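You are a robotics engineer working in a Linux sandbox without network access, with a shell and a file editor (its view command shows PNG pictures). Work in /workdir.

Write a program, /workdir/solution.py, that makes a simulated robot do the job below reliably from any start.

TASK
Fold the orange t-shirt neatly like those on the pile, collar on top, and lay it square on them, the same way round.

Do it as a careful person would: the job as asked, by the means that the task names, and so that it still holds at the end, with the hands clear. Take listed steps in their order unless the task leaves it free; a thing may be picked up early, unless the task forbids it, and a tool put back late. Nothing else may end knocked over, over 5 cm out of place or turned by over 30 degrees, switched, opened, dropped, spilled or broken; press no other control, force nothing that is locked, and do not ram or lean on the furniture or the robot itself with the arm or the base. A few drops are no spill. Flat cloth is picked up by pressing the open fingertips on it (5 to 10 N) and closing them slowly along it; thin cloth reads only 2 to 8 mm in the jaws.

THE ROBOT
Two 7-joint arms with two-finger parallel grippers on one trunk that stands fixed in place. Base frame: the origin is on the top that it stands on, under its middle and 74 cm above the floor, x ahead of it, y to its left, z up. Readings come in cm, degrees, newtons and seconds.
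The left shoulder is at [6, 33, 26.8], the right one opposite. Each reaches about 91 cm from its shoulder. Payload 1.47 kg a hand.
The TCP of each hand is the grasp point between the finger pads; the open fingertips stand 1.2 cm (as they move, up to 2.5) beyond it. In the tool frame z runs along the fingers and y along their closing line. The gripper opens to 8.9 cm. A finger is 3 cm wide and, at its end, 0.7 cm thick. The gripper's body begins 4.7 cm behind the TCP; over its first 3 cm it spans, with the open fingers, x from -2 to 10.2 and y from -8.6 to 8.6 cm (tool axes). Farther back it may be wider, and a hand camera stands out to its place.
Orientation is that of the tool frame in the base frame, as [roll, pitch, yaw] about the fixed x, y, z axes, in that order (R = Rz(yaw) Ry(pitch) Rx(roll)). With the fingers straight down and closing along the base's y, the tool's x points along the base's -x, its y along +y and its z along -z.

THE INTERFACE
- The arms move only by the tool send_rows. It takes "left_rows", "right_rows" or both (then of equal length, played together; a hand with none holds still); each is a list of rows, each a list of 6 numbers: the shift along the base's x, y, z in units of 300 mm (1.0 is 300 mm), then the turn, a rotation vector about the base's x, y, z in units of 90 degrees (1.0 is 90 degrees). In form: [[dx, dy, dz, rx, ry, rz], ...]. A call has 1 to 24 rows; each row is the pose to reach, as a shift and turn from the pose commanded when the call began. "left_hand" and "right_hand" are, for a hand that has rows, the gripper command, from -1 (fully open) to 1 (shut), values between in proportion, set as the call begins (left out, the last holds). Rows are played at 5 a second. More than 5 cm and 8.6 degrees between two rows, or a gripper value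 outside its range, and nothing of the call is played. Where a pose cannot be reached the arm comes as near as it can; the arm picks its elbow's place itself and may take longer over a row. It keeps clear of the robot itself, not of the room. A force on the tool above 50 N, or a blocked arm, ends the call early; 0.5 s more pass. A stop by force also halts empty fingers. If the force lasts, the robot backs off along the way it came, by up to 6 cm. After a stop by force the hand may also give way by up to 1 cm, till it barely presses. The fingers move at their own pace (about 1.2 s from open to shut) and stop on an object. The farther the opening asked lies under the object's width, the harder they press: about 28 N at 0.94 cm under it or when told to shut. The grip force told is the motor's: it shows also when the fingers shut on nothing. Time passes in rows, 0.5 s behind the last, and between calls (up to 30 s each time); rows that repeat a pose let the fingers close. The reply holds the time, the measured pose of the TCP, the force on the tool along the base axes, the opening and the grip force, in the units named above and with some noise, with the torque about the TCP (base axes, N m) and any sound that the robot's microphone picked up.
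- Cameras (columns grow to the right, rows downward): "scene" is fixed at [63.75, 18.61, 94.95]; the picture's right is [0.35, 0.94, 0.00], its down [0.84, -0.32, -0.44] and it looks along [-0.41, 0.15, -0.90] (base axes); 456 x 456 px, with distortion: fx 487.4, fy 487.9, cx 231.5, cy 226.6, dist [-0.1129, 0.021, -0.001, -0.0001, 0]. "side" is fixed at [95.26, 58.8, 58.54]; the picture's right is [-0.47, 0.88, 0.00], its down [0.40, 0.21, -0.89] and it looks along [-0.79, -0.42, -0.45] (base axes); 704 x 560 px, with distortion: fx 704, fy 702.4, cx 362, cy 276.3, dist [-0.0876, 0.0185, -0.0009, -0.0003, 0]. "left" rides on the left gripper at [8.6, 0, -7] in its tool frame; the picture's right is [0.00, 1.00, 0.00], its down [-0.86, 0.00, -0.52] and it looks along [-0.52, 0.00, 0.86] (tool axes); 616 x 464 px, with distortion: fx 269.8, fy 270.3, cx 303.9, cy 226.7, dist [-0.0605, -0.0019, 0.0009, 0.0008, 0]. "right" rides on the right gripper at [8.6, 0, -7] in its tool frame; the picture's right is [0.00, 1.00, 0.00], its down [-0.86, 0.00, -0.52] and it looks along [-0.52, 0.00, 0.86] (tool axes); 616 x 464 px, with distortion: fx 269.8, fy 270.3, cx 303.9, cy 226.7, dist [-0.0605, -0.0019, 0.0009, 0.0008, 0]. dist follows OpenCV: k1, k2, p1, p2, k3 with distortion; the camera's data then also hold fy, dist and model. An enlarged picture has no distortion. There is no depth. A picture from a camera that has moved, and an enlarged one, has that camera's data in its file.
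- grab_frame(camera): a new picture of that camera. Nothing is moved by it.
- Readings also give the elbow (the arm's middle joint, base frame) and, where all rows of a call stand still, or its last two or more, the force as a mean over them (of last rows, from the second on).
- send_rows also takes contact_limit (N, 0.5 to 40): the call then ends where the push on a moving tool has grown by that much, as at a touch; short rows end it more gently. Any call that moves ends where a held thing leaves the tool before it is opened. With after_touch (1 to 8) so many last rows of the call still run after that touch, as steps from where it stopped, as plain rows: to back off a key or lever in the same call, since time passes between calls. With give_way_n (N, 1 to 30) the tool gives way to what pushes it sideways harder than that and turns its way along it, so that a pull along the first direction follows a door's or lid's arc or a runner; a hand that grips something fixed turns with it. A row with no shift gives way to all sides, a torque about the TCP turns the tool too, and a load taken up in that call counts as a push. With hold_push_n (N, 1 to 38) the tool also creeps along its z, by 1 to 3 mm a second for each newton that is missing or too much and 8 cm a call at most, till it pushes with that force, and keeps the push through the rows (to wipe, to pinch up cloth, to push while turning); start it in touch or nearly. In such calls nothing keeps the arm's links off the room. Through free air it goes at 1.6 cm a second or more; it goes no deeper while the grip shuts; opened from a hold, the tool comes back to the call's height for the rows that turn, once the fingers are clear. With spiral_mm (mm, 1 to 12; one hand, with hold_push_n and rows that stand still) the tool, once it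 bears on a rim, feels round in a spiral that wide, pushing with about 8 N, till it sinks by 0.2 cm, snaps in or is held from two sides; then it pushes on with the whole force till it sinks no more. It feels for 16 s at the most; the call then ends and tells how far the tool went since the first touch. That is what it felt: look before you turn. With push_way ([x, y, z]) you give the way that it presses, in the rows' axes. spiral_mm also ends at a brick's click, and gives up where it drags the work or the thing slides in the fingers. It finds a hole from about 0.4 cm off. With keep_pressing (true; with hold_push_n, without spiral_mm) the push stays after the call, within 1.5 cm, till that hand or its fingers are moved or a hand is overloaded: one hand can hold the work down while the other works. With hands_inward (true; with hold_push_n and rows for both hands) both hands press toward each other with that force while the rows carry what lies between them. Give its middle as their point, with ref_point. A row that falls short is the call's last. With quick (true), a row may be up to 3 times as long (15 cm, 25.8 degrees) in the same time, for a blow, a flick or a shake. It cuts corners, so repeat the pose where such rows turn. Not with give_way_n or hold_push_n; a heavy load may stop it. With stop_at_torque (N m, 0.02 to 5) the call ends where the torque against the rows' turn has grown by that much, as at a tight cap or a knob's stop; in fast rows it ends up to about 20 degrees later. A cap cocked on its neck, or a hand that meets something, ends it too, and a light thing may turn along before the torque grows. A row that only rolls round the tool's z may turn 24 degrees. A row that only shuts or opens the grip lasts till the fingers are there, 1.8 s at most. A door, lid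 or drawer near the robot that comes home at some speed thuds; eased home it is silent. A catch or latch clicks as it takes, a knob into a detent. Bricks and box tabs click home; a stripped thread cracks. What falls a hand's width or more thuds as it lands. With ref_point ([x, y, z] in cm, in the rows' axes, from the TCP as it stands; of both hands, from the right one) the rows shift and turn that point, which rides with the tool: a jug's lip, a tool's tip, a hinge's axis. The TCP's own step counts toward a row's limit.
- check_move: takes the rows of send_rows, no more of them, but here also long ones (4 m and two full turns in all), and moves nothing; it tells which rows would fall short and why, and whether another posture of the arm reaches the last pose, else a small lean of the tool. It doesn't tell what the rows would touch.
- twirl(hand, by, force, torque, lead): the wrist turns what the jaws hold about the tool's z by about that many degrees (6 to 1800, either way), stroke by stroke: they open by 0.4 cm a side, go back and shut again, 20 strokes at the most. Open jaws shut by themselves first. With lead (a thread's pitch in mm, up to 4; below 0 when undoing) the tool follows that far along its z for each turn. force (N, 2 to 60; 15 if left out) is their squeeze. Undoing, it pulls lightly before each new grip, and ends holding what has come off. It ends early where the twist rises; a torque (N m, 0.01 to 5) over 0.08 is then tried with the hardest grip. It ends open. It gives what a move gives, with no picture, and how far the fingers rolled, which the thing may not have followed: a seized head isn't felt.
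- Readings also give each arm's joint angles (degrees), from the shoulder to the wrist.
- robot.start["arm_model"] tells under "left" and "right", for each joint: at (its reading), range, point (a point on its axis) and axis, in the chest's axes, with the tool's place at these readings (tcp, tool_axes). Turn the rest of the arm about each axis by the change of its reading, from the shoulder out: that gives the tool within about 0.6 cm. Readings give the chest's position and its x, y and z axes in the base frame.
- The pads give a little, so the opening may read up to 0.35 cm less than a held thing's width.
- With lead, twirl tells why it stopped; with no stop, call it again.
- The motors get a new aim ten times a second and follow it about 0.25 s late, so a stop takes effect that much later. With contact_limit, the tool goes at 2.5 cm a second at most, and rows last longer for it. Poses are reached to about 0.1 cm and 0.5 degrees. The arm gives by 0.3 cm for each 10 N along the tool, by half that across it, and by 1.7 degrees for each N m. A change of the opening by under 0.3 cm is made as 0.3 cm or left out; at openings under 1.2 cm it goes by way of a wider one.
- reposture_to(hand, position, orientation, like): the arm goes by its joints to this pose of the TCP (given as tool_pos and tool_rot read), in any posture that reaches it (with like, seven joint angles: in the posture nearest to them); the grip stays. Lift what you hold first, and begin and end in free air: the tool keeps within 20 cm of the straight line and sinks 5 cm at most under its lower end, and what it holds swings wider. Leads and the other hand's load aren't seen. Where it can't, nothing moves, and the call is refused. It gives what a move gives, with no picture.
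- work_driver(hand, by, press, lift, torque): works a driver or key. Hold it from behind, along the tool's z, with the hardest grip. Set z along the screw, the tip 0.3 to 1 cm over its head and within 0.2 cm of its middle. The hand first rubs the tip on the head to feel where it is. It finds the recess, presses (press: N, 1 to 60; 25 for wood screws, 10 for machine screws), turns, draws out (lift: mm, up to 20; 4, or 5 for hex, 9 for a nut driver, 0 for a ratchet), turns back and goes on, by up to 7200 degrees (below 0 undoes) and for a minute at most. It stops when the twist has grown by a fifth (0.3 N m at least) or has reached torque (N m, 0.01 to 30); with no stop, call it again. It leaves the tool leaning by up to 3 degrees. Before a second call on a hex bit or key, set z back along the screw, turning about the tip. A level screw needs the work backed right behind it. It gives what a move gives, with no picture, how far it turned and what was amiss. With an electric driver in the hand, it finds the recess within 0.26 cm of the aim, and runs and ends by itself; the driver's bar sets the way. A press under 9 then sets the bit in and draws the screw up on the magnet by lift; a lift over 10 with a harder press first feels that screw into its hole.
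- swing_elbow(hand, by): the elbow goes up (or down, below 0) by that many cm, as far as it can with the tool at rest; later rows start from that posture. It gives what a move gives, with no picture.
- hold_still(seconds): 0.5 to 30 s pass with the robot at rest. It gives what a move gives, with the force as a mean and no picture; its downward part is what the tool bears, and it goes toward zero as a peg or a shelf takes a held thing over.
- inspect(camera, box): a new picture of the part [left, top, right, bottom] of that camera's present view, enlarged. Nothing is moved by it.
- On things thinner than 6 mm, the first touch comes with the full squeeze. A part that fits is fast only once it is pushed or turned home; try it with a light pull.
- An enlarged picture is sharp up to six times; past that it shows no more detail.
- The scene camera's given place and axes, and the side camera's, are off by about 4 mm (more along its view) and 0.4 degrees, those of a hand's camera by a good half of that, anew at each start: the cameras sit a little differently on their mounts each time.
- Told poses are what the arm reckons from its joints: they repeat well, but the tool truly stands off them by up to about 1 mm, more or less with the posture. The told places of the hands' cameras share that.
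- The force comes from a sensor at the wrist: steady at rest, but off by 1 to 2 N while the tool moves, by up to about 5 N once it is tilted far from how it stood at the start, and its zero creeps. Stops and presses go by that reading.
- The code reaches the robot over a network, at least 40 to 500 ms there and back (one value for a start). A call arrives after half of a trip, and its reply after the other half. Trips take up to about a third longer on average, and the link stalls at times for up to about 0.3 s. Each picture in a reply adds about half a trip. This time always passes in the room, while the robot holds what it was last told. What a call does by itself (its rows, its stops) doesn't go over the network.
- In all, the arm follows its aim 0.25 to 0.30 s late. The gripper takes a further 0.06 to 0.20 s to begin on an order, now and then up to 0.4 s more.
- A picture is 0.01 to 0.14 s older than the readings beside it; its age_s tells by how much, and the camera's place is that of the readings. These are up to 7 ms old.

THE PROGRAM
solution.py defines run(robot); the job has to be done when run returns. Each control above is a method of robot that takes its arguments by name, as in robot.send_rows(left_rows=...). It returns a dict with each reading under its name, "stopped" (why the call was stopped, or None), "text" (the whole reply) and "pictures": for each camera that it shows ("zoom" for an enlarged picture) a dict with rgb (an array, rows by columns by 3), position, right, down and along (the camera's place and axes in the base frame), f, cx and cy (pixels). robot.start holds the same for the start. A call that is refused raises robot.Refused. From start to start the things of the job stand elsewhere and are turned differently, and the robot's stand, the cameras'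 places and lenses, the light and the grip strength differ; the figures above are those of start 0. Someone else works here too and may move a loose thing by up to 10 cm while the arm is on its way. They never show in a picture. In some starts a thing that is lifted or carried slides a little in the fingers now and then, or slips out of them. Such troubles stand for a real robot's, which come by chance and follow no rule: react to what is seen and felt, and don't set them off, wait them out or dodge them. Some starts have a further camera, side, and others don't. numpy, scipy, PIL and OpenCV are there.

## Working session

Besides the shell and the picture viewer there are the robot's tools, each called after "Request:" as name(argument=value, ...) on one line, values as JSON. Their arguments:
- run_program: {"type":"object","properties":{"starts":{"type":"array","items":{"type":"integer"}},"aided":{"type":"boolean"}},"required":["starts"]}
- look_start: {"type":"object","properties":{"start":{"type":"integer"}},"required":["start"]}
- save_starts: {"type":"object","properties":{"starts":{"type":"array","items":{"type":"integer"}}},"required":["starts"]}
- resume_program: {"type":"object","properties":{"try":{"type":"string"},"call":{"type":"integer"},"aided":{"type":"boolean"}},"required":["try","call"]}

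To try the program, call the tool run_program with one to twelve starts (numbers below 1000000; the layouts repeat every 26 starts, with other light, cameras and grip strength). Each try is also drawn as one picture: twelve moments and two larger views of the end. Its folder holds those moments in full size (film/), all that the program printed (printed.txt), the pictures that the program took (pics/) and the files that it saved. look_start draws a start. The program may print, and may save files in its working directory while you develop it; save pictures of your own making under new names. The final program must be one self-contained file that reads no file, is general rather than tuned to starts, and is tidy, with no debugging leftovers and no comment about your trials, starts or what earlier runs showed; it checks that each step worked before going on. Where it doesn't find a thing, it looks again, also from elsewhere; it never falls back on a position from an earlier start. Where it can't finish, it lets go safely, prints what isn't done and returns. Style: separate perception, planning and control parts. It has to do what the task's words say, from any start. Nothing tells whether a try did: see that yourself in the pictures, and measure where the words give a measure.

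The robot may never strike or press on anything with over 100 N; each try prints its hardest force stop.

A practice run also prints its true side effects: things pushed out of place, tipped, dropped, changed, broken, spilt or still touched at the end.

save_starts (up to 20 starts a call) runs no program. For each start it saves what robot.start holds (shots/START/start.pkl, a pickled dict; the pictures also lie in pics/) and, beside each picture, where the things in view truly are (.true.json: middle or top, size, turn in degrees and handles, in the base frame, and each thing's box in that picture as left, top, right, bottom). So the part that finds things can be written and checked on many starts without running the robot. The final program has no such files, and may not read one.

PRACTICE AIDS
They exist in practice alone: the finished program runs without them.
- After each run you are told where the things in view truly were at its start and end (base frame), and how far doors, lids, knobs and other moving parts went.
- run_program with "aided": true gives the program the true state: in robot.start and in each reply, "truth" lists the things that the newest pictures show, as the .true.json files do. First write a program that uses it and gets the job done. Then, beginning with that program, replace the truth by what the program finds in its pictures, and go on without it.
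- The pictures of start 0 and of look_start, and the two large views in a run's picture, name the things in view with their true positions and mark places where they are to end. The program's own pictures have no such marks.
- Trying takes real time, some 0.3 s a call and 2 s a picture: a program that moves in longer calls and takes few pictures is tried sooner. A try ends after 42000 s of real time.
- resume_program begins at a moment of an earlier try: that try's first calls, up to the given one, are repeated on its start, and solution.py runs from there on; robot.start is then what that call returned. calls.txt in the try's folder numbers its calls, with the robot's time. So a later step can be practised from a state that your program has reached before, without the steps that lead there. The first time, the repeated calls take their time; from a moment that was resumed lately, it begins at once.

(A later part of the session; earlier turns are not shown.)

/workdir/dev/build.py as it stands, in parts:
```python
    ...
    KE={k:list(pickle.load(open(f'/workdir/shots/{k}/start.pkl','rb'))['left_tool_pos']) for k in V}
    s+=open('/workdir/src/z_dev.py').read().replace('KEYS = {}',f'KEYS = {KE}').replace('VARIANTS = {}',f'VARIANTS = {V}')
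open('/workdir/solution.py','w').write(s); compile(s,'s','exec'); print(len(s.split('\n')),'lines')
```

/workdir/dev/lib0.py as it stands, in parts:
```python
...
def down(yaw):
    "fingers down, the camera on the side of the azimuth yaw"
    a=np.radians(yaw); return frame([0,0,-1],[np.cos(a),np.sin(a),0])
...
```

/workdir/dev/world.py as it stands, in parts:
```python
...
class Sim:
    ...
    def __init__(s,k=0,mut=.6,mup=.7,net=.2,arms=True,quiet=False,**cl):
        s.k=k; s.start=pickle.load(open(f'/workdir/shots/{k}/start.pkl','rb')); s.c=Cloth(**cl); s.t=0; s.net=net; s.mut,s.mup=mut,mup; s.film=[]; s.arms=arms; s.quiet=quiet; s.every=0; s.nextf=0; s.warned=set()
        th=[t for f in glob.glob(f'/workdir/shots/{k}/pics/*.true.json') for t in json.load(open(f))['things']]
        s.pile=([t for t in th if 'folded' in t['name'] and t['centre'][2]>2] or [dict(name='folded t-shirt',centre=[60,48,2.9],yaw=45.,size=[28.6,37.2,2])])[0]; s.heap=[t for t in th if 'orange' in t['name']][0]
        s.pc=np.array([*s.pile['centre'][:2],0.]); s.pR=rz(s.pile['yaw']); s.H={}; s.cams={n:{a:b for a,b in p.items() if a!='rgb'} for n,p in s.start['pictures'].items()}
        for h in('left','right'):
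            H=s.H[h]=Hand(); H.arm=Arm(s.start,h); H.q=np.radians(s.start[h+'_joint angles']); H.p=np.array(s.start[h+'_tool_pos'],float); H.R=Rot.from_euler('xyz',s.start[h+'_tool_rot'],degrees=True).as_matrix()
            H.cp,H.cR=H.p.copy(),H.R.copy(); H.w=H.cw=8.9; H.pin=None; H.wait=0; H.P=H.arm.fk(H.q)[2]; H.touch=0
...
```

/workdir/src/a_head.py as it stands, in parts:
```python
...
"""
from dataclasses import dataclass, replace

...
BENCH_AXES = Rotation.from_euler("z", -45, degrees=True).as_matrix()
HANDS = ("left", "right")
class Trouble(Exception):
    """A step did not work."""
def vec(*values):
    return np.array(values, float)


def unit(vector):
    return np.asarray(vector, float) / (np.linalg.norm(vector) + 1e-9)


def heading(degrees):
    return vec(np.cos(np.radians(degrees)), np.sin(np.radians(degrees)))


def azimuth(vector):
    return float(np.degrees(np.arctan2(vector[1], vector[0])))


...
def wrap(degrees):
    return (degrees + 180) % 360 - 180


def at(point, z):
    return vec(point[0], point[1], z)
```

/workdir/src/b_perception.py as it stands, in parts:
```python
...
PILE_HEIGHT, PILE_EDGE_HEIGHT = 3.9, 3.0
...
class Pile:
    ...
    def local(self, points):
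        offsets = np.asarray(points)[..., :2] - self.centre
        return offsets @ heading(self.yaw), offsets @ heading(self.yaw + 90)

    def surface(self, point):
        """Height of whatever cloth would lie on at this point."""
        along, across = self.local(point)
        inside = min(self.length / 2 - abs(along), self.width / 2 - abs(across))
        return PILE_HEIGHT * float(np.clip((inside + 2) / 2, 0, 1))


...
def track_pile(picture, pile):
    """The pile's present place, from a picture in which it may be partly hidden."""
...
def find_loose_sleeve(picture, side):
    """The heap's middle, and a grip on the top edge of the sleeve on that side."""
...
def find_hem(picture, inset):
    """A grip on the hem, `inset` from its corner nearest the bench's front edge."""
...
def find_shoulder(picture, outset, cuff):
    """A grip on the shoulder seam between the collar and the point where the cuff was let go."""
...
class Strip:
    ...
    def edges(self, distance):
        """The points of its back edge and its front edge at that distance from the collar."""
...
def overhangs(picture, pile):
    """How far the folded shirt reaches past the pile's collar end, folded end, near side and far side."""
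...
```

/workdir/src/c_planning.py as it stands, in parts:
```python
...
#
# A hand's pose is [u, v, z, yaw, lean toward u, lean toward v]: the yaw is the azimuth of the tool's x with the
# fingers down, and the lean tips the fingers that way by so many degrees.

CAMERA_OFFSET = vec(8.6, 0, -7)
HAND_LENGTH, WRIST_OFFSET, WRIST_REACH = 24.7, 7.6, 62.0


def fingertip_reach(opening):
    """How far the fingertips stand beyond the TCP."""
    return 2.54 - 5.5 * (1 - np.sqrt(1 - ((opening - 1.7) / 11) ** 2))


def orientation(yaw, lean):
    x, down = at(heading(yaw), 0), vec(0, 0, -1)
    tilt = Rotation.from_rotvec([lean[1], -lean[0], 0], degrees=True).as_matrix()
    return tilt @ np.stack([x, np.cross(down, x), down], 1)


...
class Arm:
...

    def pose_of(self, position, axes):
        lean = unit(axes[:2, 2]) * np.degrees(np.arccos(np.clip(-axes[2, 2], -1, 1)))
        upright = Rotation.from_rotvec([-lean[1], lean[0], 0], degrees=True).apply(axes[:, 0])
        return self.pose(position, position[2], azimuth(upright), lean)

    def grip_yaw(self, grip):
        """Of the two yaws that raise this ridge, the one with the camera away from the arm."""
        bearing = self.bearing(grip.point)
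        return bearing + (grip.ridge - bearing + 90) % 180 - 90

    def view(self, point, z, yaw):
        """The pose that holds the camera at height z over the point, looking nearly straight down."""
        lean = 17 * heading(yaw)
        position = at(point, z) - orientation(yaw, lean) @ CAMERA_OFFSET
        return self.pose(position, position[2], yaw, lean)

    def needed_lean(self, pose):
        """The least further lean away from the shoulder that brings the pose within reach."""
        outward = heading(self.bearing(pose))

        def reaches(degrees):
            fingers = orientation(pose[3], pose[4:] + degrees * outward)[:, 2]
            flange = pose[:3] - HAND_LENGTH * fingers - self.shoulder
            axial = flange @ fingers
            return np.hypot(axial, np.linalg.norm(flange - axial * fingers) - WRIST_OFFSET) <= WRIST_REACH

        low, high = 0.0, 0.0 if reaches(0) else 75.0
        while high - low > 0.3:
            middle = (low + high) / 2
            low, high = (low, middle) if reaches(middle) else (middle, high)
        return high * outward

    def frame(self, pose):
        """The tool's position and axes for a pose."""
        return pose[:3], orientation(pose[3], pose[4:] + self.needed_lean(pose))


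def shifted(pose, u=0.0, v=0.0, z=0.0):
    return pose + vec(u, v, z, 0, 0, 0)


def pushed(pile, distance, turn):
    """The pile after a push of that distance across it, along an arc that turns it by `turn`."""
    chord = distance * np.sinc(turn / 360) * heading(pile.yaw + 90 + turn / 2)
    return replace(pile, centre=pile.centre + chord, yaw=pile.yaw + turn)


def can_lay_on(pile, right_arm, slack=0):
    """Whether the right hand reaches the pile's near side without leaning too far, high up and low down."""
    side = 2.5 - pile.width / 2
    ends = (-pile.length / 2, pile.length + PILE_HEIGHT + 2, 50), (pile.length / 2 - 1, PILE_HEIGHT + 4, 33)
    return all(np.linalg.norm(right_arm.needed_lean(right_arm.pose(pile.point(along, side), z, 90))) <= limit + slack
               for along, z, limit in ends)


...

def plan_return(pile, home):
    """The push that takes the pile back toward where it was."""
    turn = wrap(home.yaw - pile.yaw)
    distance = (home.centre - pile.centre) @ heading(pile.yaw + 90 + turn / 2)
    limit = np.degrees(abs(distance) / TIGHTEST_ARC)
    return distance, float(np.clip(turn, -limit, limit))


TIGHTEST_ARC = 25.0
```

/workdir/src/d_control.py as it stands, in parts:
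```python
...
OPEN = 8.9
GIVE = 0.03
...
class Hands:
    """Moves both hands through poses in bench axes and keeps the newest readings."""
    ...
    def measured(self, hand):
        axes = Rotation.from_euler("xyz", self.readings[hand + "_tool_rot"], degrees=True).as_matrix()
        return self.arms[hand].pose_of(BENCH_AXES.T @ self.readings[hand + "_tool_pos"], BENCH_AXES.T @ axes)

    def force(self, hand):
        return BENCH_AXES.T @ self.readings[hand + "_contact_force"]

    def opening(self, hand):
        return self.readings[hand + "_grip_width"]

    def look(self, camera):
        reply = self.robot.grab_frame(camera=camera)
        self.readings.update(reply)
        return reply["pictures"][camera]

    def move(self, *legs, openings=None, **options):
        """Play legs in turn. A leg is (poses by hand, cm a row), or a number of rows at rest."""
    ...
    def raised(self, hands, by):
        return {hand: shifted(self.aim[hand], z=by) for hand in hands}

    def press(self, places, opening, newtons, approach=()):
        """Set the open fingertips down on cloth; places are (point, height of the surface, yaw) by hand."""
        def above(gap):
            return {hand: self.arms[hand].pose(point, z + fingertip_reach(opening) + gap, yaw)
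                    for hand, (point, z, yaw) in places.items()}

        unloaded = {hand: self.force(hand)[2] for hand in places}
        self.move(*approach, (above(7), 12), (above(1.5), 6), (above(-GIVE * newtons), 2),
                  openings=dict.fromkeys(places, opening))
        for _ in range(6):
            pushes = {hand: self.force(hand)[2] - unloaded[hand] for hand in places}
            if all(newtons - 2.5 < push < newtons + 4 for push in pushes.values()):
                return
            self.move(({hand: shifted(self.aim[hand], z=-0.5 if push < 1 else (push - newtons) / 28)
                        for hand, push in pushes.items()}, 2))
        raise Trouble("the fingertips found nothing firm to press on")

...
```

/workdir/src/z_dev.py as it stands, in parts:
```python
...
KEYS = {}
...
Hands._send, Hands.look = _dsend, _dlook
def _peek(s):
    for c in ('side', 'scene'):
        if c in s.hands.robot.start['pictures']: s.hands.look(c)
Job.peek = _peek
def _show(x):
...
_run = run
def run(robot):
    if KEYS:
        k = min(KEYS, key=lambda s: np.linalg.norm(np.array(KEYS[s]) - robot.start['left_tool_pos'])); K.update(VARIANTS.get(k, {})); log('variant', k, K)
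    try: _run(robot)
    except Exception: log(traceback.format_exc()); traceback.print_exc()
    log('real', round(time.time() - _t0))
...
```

View /workdir/out/a.png

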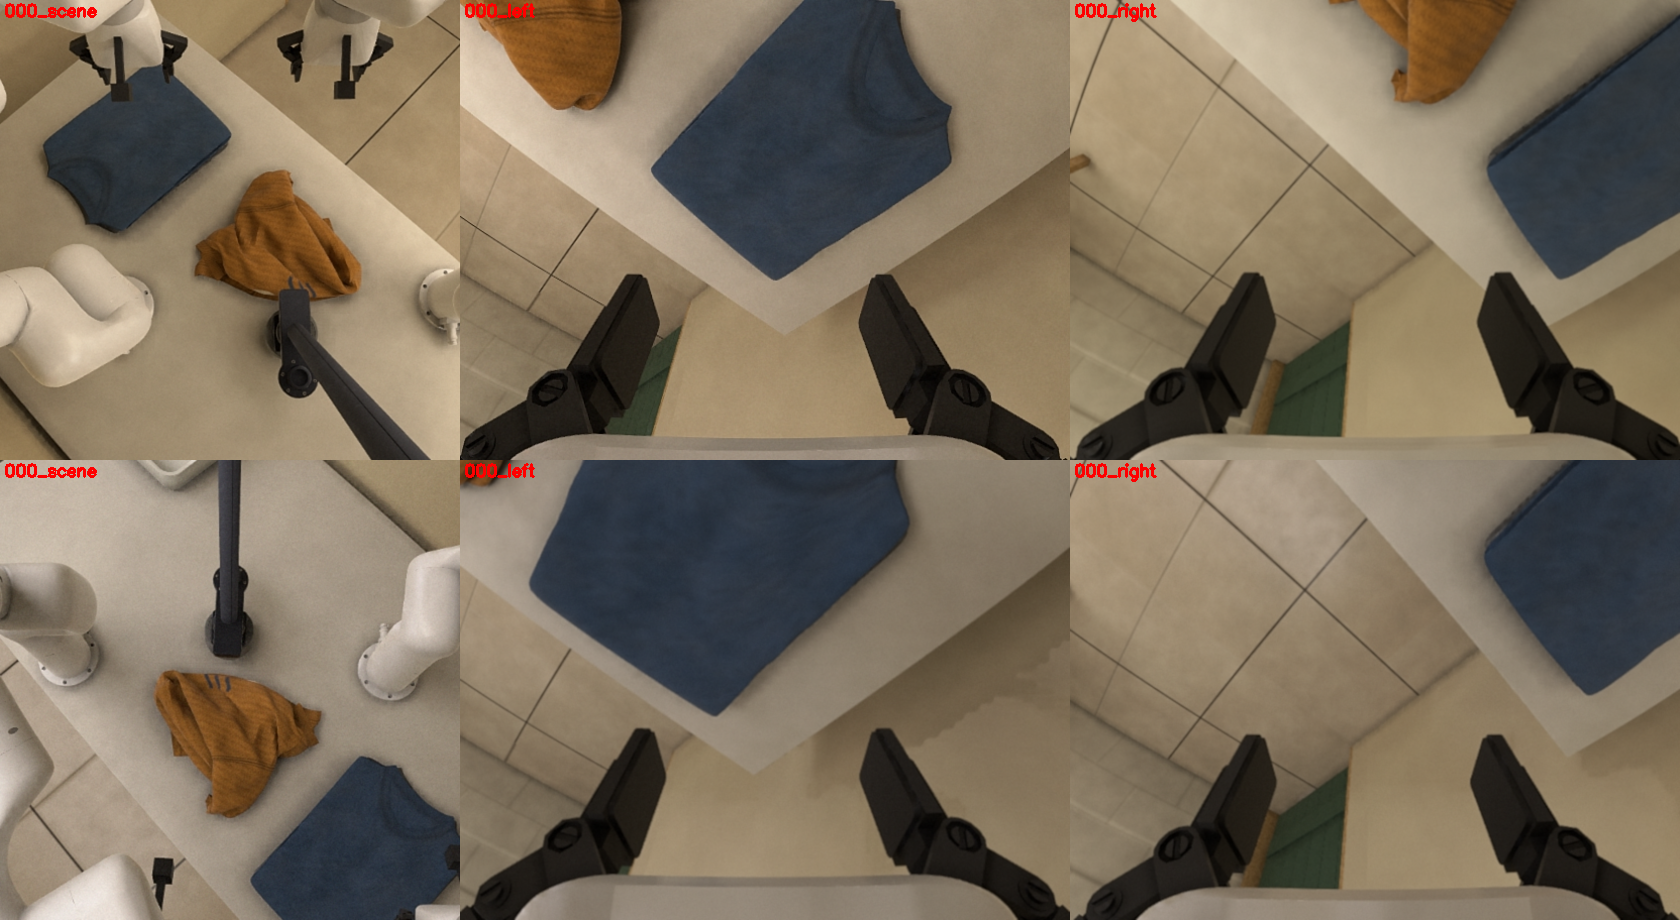

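```bash
cd /workdir && ls runs/004_start2/pics runs/005_start2/pics runs/004_start12/pics | grep png | tr '\n' ' '; tail -12 runs/005_start2/log.txt | cut -c1-300; python3 dev/geo.py -30,45,-10,115,4.6,0 3 $(ls runs/004_start2/pics/*_left.png | sed -n 2p) $(ls runs/004_start12/pics/*_left.png | sed -n 2p) runs/011_start0/pics/003_left.png runs/011_start17/pics/003_left.png shots/2/pics/000_scene.png  shots/2/pics/000_side.png
```

```text
000_left.png 000_right.png 000_scene.png 000_side.png 002_left.png 003_right.png 004_scene.png 005_zoom.png 006_zoom.png 000_left.png 000_right.png 000_scene.png 000_side.png 002_left.png 003_right.png 004_scene.png 005_zoom.png 006_zoom.png 000_left.png 000_right.png 000_scene.png 000_side.png 005_left.png 012_right.png 013_scene.png 014_side.png 016_right.png 022_side.png 023_scene.png 024_right.png 025_left.png 027_side.png 028_scene.png 033_left.png 034_right.png 035_scene.png 036_side.png 037_zoom.png 038_zoom.png [26] still t=35.1 real=1218 stop=None
    L[52.48, 29.7, 7.68] F[0.0, 0.1, 0.0] w5.99 q[-43, 19, 47, 128, -21, 41, 64]
    R[11.3, -11.34, 4.0] F[0.2, -0.6, -0.1] w5.97 q[53, -29, 34, 177, 32, 31, 11]
    own [[34.2, -18.1, -34.5], [67.7, 14.7, -30.0], [56.7, 29.2, 6.0], [9.5, -12.7, 0.3]] neck [42.7, 1.6, 0.2] open 0.35 top 7.9
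[27] go t=36.2 real=1251 stop=None
    L[52.3, 29.78, 21.54] F[-0.2, 0.7, 0.7] w5.99 q[-49, -1, 53, 120, 0, 61, 49]
    R[11.34, -11.37, 18.0] F[0.1, -0.2, 0.4] w5.97 q[51, -57, 23, 165, 20, 70, 12]
    own [[33.3, -19.3, -34.4], [65.7, 14.6, -31.8], [59.0, 29.4, 5.7], [9.5, -12.7, 0.3]] neck [42.7, 1.6, 0.2] open 0.34 top 8.1
[28] go t=38.6 real=1287 stop=None
    L[43.93, 38.13, 49.95] F[-0.2, -0.1, -0.3] w8.88 q[-30, -30, 7, 108, 24, 83, -48]
    R[21.85, -14.77, 49.91] F[-0.1, 0.0, 0.4] w8.88 q[49, -57, -3, 123, 4, 88, -12]
    own [[33.2, -19.3, -34.4], [65.8, 14.4, -31.8], [59.0, 29.4, 5.7], [9.5, -12.7, 0.3]] neck [42.7, 1.6, 0.2] open 0.34 top 8.1
```

View /workdir/out/a.png

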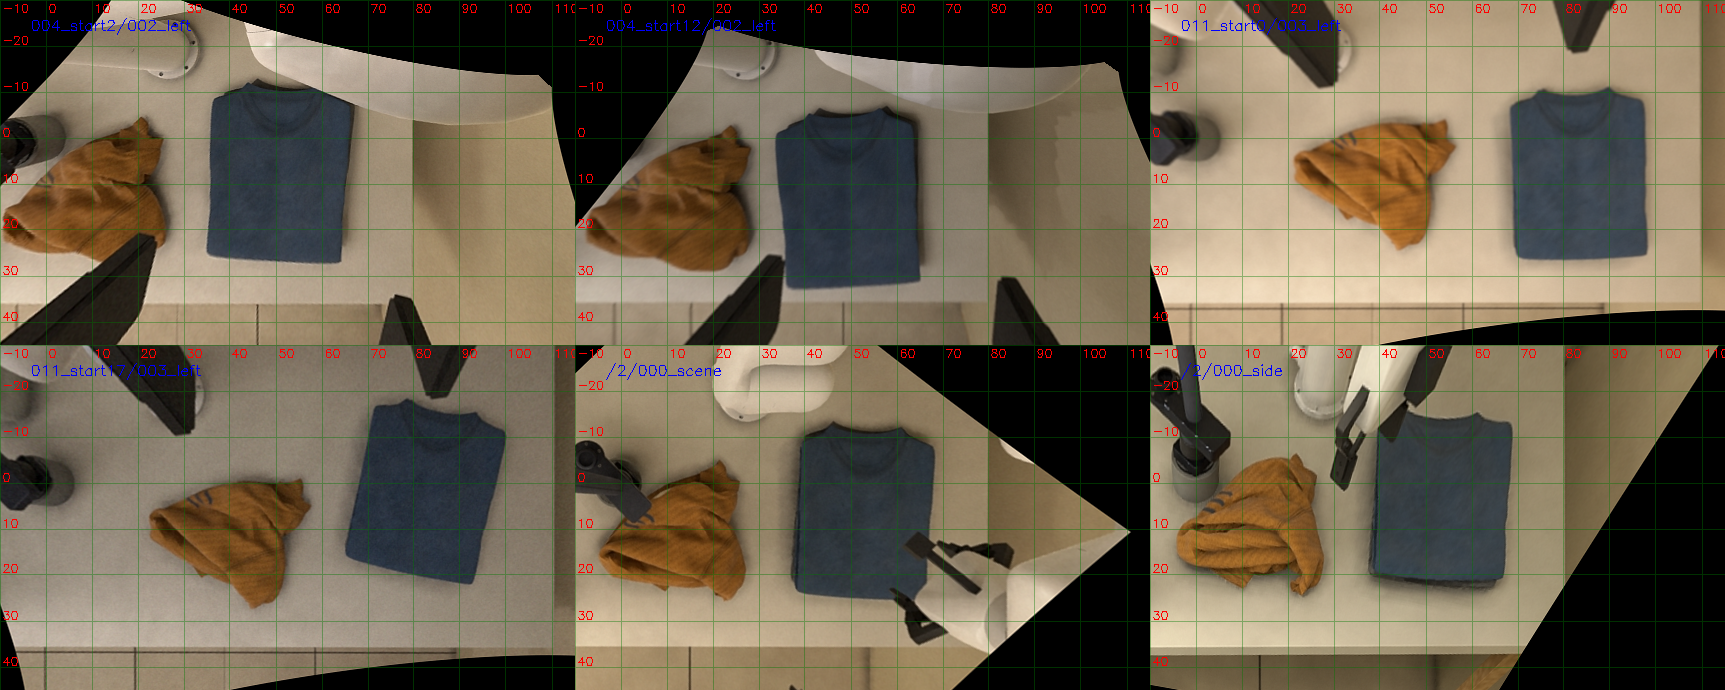

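```bash
cd /workdir && python3 dev/geo.py 20,170,30,150,3.4,-74 4 $(ls runs/004_start2/pics/*_left.png | sed -n 2p) $(ls runs/004_start12/pics/*_left.png | sed -n 2p) shots/2/pics/000_right.png shots/12/pics/000_right.png shots/12/pics/000_left.png shots/2/pics/000_scene.png runs/011_start0/pics/003_left.png runs/011_start17/pics/003_left.png
```

```text
(no output)
```

View /workdir/out/a.png

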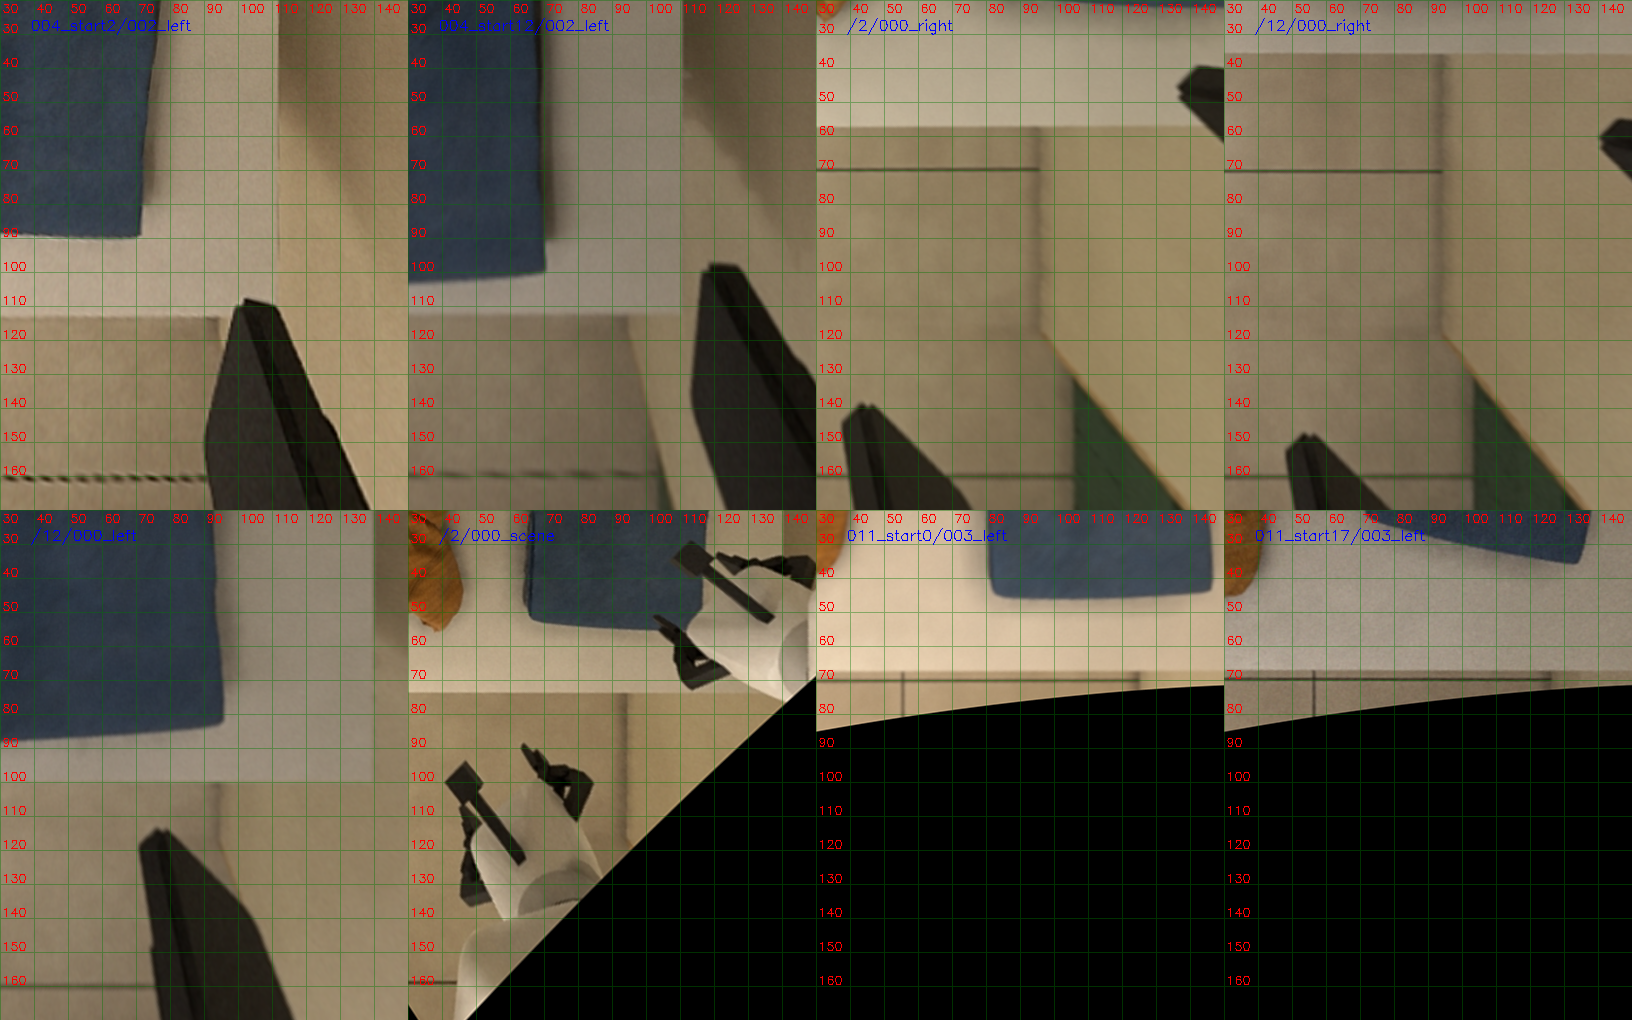

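```bash
cd /workdir && cp -r src src_r11 && python3 - <<'E'
p='src/c_planning.py'; s=open(p).read()
s=s.replace('''# A hand's pose is [u, v, z, yaw, lean toward u, lean toward v]: the yaw is the azimuth of the tool's x with the
# fingers down, and the lean tips the fingers that way by so many degrees.

CAMERA_OFFSET = vec(8.6, 0, -7)
HAND_LENGTH, WRIST_OFFSET, WRIST_REACH = 24.7, 7.6, 62.0
''','''# A hand's pose is [u, v, z, yaw, lean toward u, lean toward v]. The place is that of the TCP and the yaw the
# azimuth of the tool's x, both with the fingers down. The lean then tips the fingers that way by so many degrees,
# about the pinched cloth.

DOWN = vec(0, 0, -1)
CAMERA_OFFSET = vec(8.6, 0, -7)
HAND_LENGTH, WRIST_OFFSET, WRIST_REACH = 24.7, 7.6, 62.0
FINGER_WIDTH, PINCH_DEPTH = 3.0, 1.0
TIGHTEST_ARC = 25.0
CROSS_FOLD_ZONE = vec(9, 48.0)
''')
s=s.replace('\n\nTIGHTEST_ARC = 25.0\n\n\n','\n') if s.count('TIGHTEST_ARC = 25.0')==2 and False else s[:s.rindex('TIGHTEST_ARC = 25.0')]
s=s.replace('''    x, down = at(heading(yaw), 0), vec(0, 0, -1)
''','''    x = at(heading(yaw), 0)
''').replace('np.stack([x, np.cross(down, x), down], 1)','np.stack([x, np.cross(DOWN, x), DOWN], 1)')
a=s.index('    def pose_of'); b=s.index('    def grip_yaw')
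s=s[:a]+'''    def pose_of(self, position, axes):
        """The pose that gives the tool this position and these axes."""
        lean = unit(axes[:2, 2]) * np.degrees(np.arccos(np.clip(-axes[2, 2], -1, 1)))
        upright = Rotation.from_rotvec([-lean[1], lean[0], 0], degrees=True).apply(axes[:, 0])
        place = position + PINCH_DEPTH * (axes[:, 2] - DOWN)
        return self.pose(place, place[2], azimuth(upright), lean)

'''+s[b:]
a=s.index('    def view'); b=s.index('    def needed_lean')
s=s[:a]+'''    def view(self, point, z, yaw, lean=17):
        """The pose that holds the camera at height z over the point, looking nearly straight down."""
        axes = orientation(yaw, lean * heading(yaw))
        return self.pose_of(at(point, z) - axes @ CAMERA_OFFSET, axes)

    def touching(self, point, z, yaw, opening, lean=0):
        """The pose in which the open fingertips, leaning toward the camera's side, stand at height z."""
        axes = orientation(yaw, lean * heading(yaw))
        tips = at(point, z + FINGER_WIDTH / 2 * abs(axes[2, 0]))
        return self.pose_of(tips - fingertip_reach(opening) * axes[:, 2], axes)

'''+s[b:]
s=s.replace("flange = pose[:3] - HAND_LENGTH * fingers - self.shoulder","flange = pose[:3] + PINCH_DEPTH * DOWN - (HAND_LENGTH + PINCH_DEPTH) * fingers - self.shoulder")
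s=s.replace('''        return pose[:3], orientation(pose[3], pose[4:] + self.needed_lean(pose))
''','''        axes = orientation(pose[3], pose[4:] + self.needed_lean(pose))
        return pose[:3] - PINCH_DEPTH * (axes[:, 2] - DOWN), axes
''')
a=s.index('def can_lay_on'); b=s.index('def plan_return')
s=s[:a]+'''def well_placed(pile, right_arm, slack=0.0):
    """Whether the pile is clear of the cross fold, yet the right hand gets along it without leaning far."""
    side = K["inside"] - pile.width / 2
    ends = zip((-pile.length / 2, pile.length / 2 - 1), (pile.length + PILE_HEIGHT + 2, PILE_HEIGHT + 4), K["leans"])
    reached = all(np.linalg.norm(right_arm.needed_lean(right_arm.pose(pile.point(along, side), z, 90)))
                  <= limit + 3 * slack for along, z, limit in ends)
    return reached and pile.local(CROSS_FOLD_ZONE)[1] < slack - pile.width / 2


def plan_fetch(pile, right_arm):
    """The smallest push, as distance and turn, after which the pile is well placed."""
    pushes = [(distance, turn) for distance in range(-25, 17) for turn in range(-15, 31, 3)
              if abs(np.radians(turn)) * TIGHTEST_ARC <= abs(distance)]
    for distance, turn in sorted(pushes, key=lambda push: abs(push[0]) + 0.08 * abs(push[1])):
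        if well_placed(pushed(pile, distance, turn), right_arm):
            return distance, turn
    raise Trouble("the pile lies out of reach")


'''+s[b:]
open(p,'w').write(s.rstrip()+'\n\n\n')

p='src/d_control.py'; s=open(p).read()
a=s.index('    def press')
s=s[:a]+'''    def press(self, poses, opening, newtons, approach=()):
        """Set the open fingertips down on cloth; in these poses they just touch it."""
        def above(gap):
            return {hand: shifted(pose, z=gap) for hand, pose in poses.items()}

        unloaded = {hand: self.force(hand)[2] for hand in poses}
        self.move(*approach, (above(7), 12), (above(1.5), 6), (above(-GIVE * newtons), 2),
                  openings=dict.fromkeys(poses, opening))
        for _ in range(8):
            pushes = {hand: self.force(hand)[2] - unloaded[hand] for hand in poses}
            if all(newtons - 2.5 < push < newtons + 4 for push in pushes.values()):
                return
            self.move(({hand: shifted(self.aim[hand], z=-0.5 if push < 1 else (push - newtons) / 28)
                        for hand, push in pushes.items()}, 2))
        raise Trouble("the fingertips found nothing firm to press on")

    def pinch(self, hand, pose, opening, approach=()):
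        """Raise a ridge of single cloth, easing upward as the closing fingers grow longer."""
        self.press({hand: pose}, opening, 6.5, approach)
        rises = [0.3 * (fingertip_reach(max(1.7, opening - 1.5 * k)) - fingertip_reach(opening))
                 for k in range(1, int(opening / 1.5) + 3)]
        self.move(*[(self.raised([hand], rise), 2) for rise in rises], (self.raised([hand], 3), 3), openings={hand: 0})

    def pinch_layers(self, poses, approach=()):
        """Raise a tall ridge of all the layers, under a steady push."""
        self.press(poses, K["opening"], K["newtons"], approach)
        self.move(3, openings=dict.fromkeys(poses, 0), hold_push_n=K["newtons"], push_way=DOWN.tolist())
        self.aim.update({hand: shifted(self.measured(hand), z=-GIVE * K["newtons"]) for hand in poses})
        self.move((self.raised(poses, 3), 3))

    def holds(self, hand):
        return 0.15 < self.opening(hand) < 1.5

    def release(self, hands, *then, opening=5.0):
        self.move(3, (self.raised(hands, 8), 8), *then, openings=dict.fromkeys(hands, opening))


'''
open(p,'w').write(s)
E
cat > src/e_job.py <<'E'
# ------------------------------------------------------------------------------------------------- the job

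K = dict(hem=9.9, shoulder=7.3, reversal=30.0, inside=3.5, fold=1.0, opening=8.9, newtons=7.0, prelean=25, leans=(50, 33), taut=0.4, over=0.0)
PARKED = vec(30, 10)


class Job:
    def __init__(self, robot):
        self.hands = Hands(robot)
        self.left, self.right = (self.hands.arms[hand] for hand in HANDS)
        self.pile = self.home = None

    def do(self):
        side = self.fetch_pile()
        sleeve_yaw = self.take_sleeves(side)
        hem_yaw = self.spread_hem(sleeve_yaw)
        self.spread_shoulder(hem_yaw, sleeve_yaw)
        self.tuck_sides()
        self.lay_on_pile(*self.take_strip())
        self.inspect()
        self.return_pile()

    # Looking and gripping

    def find(self, hand, finder, views):
        """Apply a finder to the hand's picture, looking again from the other views while it fails."""
        for view in (*views, None):
            self.picture = self.hands.look(hand)
            try:
                return finder(self.picture)
            except Trouble:
                if view is None:
                    raise
            self.hands.move(({hand: view}, 10))

    def find_nearby(self, hand, finder):
        """The same, with other views a little beside and above the present one."""
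        aim = self.hands.aim[hand]
        return self.find(hand, finder, [shifted(aim, 3, -3, 4), shifted(aim, 2, 3, -3)])

    def survey(self, finder, v):
        """Apply a finder to a view from high above the bench, then to views from farther along it."""
        views = [self.left.view(vec(u, v + offset), 55, 8) for u, offset in ((20, 0), (21, 8), (19, -5))]
        return self.find("left", finder, views)

    def go_high(self):
        self.hands.move(({"left": self.left.view(vec(11, 60), 58, 8), "right": self.right.pose(PARKED, 36, 100)}, 12))

    def grip(self, hand, grip, thickness=0.2, approach=(), opening=5.0):
        """Pinch the shirt; tells by how much the hand's yaw differs from the ridge's azimuth."""
        arm = self.hands.arms[hand]
        yaw = arm.grip_yaw(grip)
        for width in (opening, opening + 1, opening + 2):
            pose = arm.touching(grip.point, self.pile.surface(grip.point) + thickness, yaw, width)
            self.hands.pinch(hand, pose, width, approach)
            if self.hands.holds(hand):
                return wrap(yaw - grip.ridge)
            approach = ()
        raise Trouble("the cloth could not be pinched")

    def check_held(self, *hands):
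        if not all(map(self.hands.holds, hands)):
            raise Trouble("the shirt slipped from the fingers")

    # The pile

    def push_pile(self, distance, turn):
        """Push one of the pile's long sides with the left hand's open fingers."""
        side, pile = -np.sign(distance), self.pile
        along = float(np.clip(300 * np.radians(turn) / distance, -9.5, 9.5))

        def beside(moved, gap, z):
            point = moved.point(along, side * (moved.width / 2 + FINGER_WIDTH / 2 + gap))
            return {"left": self.left.touching(point, z, moved.yaw + 90, OPEN, 16 if side < 0 else 0)}

        arc = [pushed(pile, distance * share, turn * share) for share in (0, 0.25, 0.5, 0.75, 1)]
        self.hands.move((beside(pile, 2.5, 14), 12), (beside(pile, 2.5, 0.7), 6),
                        *[(beside(moved, 0, 0.7), 2.2) for moved in arc],
                        (beside(arc[-1], 2.5, 0.7), 3), (beside(arc[-1], 2.5, 14), 8), openings={"left": OPEN})
        self.pile = arc[-1]

    def fetch_pile(self):
        """Slide the pile to where both hands reach it; tells the side on which the heap has a sleeve."""
        self.go_high()
        side = self.survey(find_sleeve_side, 30)
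        self.go_high()
        self.pile = self.home = self.survey(find_pile, 70)
        for _ in range(3):
            if well_placed(self.pile, self.right, slack=1.7):
                return side
            self.push_pile(*plan_fetch(self.pile, self.right))
            self.go_high()
            self.pile = self.survey(lambda picture: track_pile(picture, self.pile), 62)
        raise Trouble("the pile could not be brought within reach")

    def return_pile(self):
        distance, turn = plan_return(self.pile, self.home)
        if abs(distance) > 1.5:
            self.push_pile(distance, turn)
            self.hands.move(({"left": self.over_pile()}, 12))
            self.inspect()

    def over_pile(self):
        return self.left.view(self.pile.centre, 50, self.pile.yaw + 90, 14)

    # Spreading and folding

    def take_sleeves(self, side):
        """Lift one sleeve with the left hand, then take the other, which trails, with the right."""
        hands = self.hands
        middle, grip = self.survey(lambda picture: find_loose_sleeve(picture, side), 30)
        self.grip("left", grip, 0.45, [({"left": self.left.pose(grip.point, 25, grip.ridge)}, 12)], opening=6.0)
        aloft = vec(min(middle[0] + 15, 26), middle[1] + 23)
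        hands.move(({"left": shifted(hands.aim["left"], z=17)}, 7), ({"left": self.left.pose(aloft, 52, 70)}, 7),
                   ({"right": self.right.view(middle + vec(2, -4), 42, 100)}, 12))
        self.check_held("left")
        return 90 + self.grip("right", self.find_nearby("right", find_trailing_sleeve))

    def spread_hem(self, sleeve_yaw):
        """Hang the shirt from its sleeves, lay it down hem first, and move the left hand to the hem."""
        hands = self.hands

        def both(back, z):
            near = vec(32, 21) - back * heading(15)
            return {"left": self.left.pose(near + 60 * heading(105), z, 105),
                    "right": self.right.pose(near, z, sleeve_yaw + 15, (min(0, 12 - back), 0))}

        hands.move((hands.raised(["right"], 20), 7), (both(0, 60), 7), 4, (both(4, 55), 4), (both(26, 36), 5),
                   (both(29, 14), 5))
        self.check_held(*HANDS)
        hands.release(["left"], ({"left": self.left.view(vec(24, 38), 40, 0)}, 12), opening=6.0)
        return 90 + self.grip("left", self.find_nearby("left", lambda picture: find_hem(picture, K["hem"])))

    def spread_shoulder(self, hem_yaw, sleeve_yaw):
        """Hang the shirt from hem and sleeve, lay it down, and move the right hand to the shoulder."""
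        hands, cuff = self.hands, vec(35, 15)

        def both(u, z):
            return {"left": self.left.pose(vec(u, cuff[1] + 53), z + 3, hem_yaw),
                    "right": self.right.pose(vec(u, cuff[1]), z, sleeve_yaw, (min(0, u - 18) * 1.3, 0))}

        clear = {"left": shifted(hands.aim["left"], -3, 6, 17), "right": self.right.pose(vec(8, 13), 30, sleeve_yaw)}
        hands.move((clear, 7), (both(12, 58), 7), 4, (both(5, 40), 6), (both(9, 27), 4.5), (both(cuff[0], 4), 4))
        self.check_held(*HANDS)
        hands.release(["right"], ({"right": self.right.view(vec(17, 22), 38, 100)}, 12))
        self.grip("right", self.find_nearby("right", lambda picture: find_shoulder(picture, K["shoulder"], cuff)))

    def tuck_sides(self):
        """Hang the shirt from one side fold; lower it backward, then forward, so that both sides lie under."""
        hands, top = self.hands, K["reversal"]
        rise = 0.7 * self.pile.surface(vec(15, 70))

        def both(u, z, taper=0.0):
            lean = min(0, u - 26) * 1.3
            return {"left": self.left.pose(vec(u - taper, 70.5), z + rise, 90),
                    "right": self.right.pose(vec(u + lean / 60, 9.5), z, 90, (lean, 0))}

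        hands.move((both(22, 22), 6), (both(26, top + 26.5), 7), 5, (both(24, top + 19.5), 4), (both(4.5, top), 4), 1,
                   (both(19.5, top - 15, 0.5), 4), (both(top + 2, 3.2, 1.0), 3.5))
        self.check_held(*HANDS)
        hands.release(HANDS, ({"left": self.left.view(vec(20, 54), 50, 90),
                               "right": self.right.view(vec(20, 27), 48, 90)}, 12), opening=4.5)

    def take_strip(self):
        """Pinch all layers of the strip at both ends of its cross fold; tells its yaw and the hanging length."""
        hands = self.hands
        self.peek("left")
        strip = self.find_nearby("right", find_strip)
        fold, yaw = self.pile.length + K["fold"], strip.yaw + 90
        back, front = strip.edges(fold)
        places = {"left": (back - K["inside"] * heading(yaw), 0),
                  "right": (front + (K["inside"] + K["prelean"] / 25) * heading(yaw), K["prelean"])}
        poses = {hand: hands.arms[hand].touching(point, self.pile.surface(point) + 0.45, yaw, K["opening"], lean)
                 for hand, (point, lean) in places.items()}
        approach = [({"left": shifted(poses["left"], 0, 8, 22), "right": shifted(poses["right"], 0, -8, 22)}, 12)]
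        for _ in range(3):
            hands.pinch_layers(poses, approach)
            poses, approach = {hand: pose for hand, pose in poses.items() if not hands.holds(hand)}, ()
            if not poses:
                return strip.yaw, fold - K["opening"] / 2 + fingertip_reach(0)
        raise Trouble("the strip could not be pinched")

    def lay_on_pile(self, yaw, drop):
        """Lift the strip till it hangs double, and lower it onto the pile collar first."""
        hands = self.hands
        left, right = hands.aim["left"], hands.aim["right"]
        middle, span = (left[:2] + right[:2]) / 2, np.linalg.norm(left[:2] - right[:2]) + K["taut"]
        shift = (K["prelean"] / 25 - np.sin(np.radians(K["prelean"])) * 0.3) / 2

        def both(point, z, yaw):
            across = heading(yaw + 90)
            return {"left": self.left.pose(point + across * span / 2, z, yaw + 90),
                    "right": self.right.pose(point - across * span / 2, z, yaw + 90, K["prelean"] * across)}

        def over(along, height, across=0.0):
            return both(self.pile.point(along, across + shift), PILE_HEIGHT + height, self.pile.yaw)

        start, high, turn = -self.pile.length / 2, drop + 2.5, self.pile.yaw - yaw
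        hands.move((both(middle - 4 * heading(yaw), 15, yaw), 4), (both(middle - 6 * heading(yaw), 30, yaw), 4),
                   (both(middle - 5 * heading(yaw), PILE_HEIGHT + high, yaw), 4), 2)
        self.peek("side")
        hands.move((both(vec(17, 47), PILE_HEIGHT + high, yaw + 0.25 * turn), 4),
                   (both(self.pile.point(start + 11, -4), PILE_HEIGHT + high, yaw + 0.75 * turn), 5),
                   (over(start, high), 3.5), 3)
        self.check_held(*HANDS)
        self.peek("side")
        with suppress(Trouble):
            self.pile = track_pile(hands.look("left"), self.pile)
        end = self.pile.length / 2 - 1.5 + K["over"]
        hands.move((over(start, high), 3), (over(start + 1, drop - 1), 2.5), (over(start + drop - 19.5, 19), 3.5),
                   (over(end - 5, 7.5), 3.5), (over(end, 4), 2.5))
        hands.release(HANDS, ({"right": shifted(hands.aim["right"], 0, -25, 22)}, 12),
                      ({"left": self.over_pile(), "right": self.right.pose(PARKED, 36, 100)}, 12), opening=4.5)

    def inspect(self):
        try:
            print("overhangs", overhangs(self.hands.look("left"), self.pile).round(1))
        except Trouble as trouble:
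            print(trouble)

    def peek(self, camera):
        pass


def run(robot):
    job = Job(robot)
    try:
        job.do()
    except Trouble as trouble:
        print("Not done:", trouble)
E
sed -i 's/^from dataclasses import dataclass, replace/from contextlib import suppress\nfrom dataclasses import dataclass, replace/' src/a_head.py
python3 - <<'E'
p='/workdir/src/z_dev.py'; s=open(p).read()
a=s.index('def _peek'); b=s.index('Job.peek')
s=s[:a]+'''def _peek(s, c):
    if c in HANDS or c in _cams: s.hands.look(c)
_cams = []
'''+s[b:]
s=s.replace("def run(robot):\n    if KEYS:","def run(robot):\n    _cams.extend(robot.start['pictures'])\n    if KEYS:")
s=s.replace("""el{(BENCH_AXES.T@L[h+'_elbow'])[0]:.0f}\"""","""el{(BENCH_AXES.T@L[h+'_elbow'])[0]:.0f} j7 {L[h+'_joint angles'][6]:.0f}\"""")
s=s.replace("""top {t['top_z']}\"""","""top {t['top_z']} size {t.get('size')}\"""")
open(p,'w').write(s)
E
grep -n "joint angles\|hold_push\|def send_rows" dev/world.py | head; cat shots/3/pics/000_scene.true.json | head -c 1500
```

```text
46:            H=s.H[h]=Hand(); H.arm=Arm(s.start,h); H.q=np.radians(s.start[h+'_joint angles']); H.p=np.array(s.start[h+'_tool_pos'],float); H.R=Rot.from_euler('xyz',s.start[h+'_tool_rot'],degrees=True).as_matrix()
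111:            r.update({h+'_tool_pos':H.p.round(2).tolist(),h+'_tool_rot':Rot.from_matrix(H.R).as_euler('xyz',degrees=True).round(1).tolist(),h+'_contact_force':[0,0,round(max(0,fl-tip)*25,1)],h+'_torque':[0,0,0],h+'_grip_width':round(float(H.w),2),h+'_finger_force':0,h+'_joint angles':np.degrees(H.q).round(1).tolist(),h+'_elbow':H.P[3].round(2).tolist()})
118:    def send_rows(s,quick=False,contact_limit=None,hold_push_n=None,**a):
{"time_s": 0.0, "things": [{"name": "orange t-shirt", "centre": [36.3, 16.6, 2.8], "corners": [[24.2, 14.5, 0.1], [30.6, 0.3, 1.7], [51.9, 17.1, 0.9], [32.7, 34.6, 0.2]], "top_z": 8.3, "own_corners": [[45.6, 19.6, 0.1], [35.3, 25.0, 1.8], [51.0, 18.7, 0.1], [27.1, 4.0, 0.1]], "lies_open": 0.18, "neck": [27.1, 29.7, 1.3], "box": [209, 150, 388, 328]}, {"name": "folded t-shirt", "centre": [60.8, 46.6, 2.9], "size": [28.6, 37.2, 2.0], "yaw": 36.0, "tilt": 0, "foot_top_z": [2.0, 3.9], "box": [431, 112, 468, 306]}, {"name": "folded t-shirt", "centre": [60.5, 48.4, 0.9], "size": [28.6, 37.2, 2.0], "yaw": 34.0, "tilt": 0, "foot_top_z": [-0.4, 2.2], "box": [433, 111, 456, 296]}]}
```

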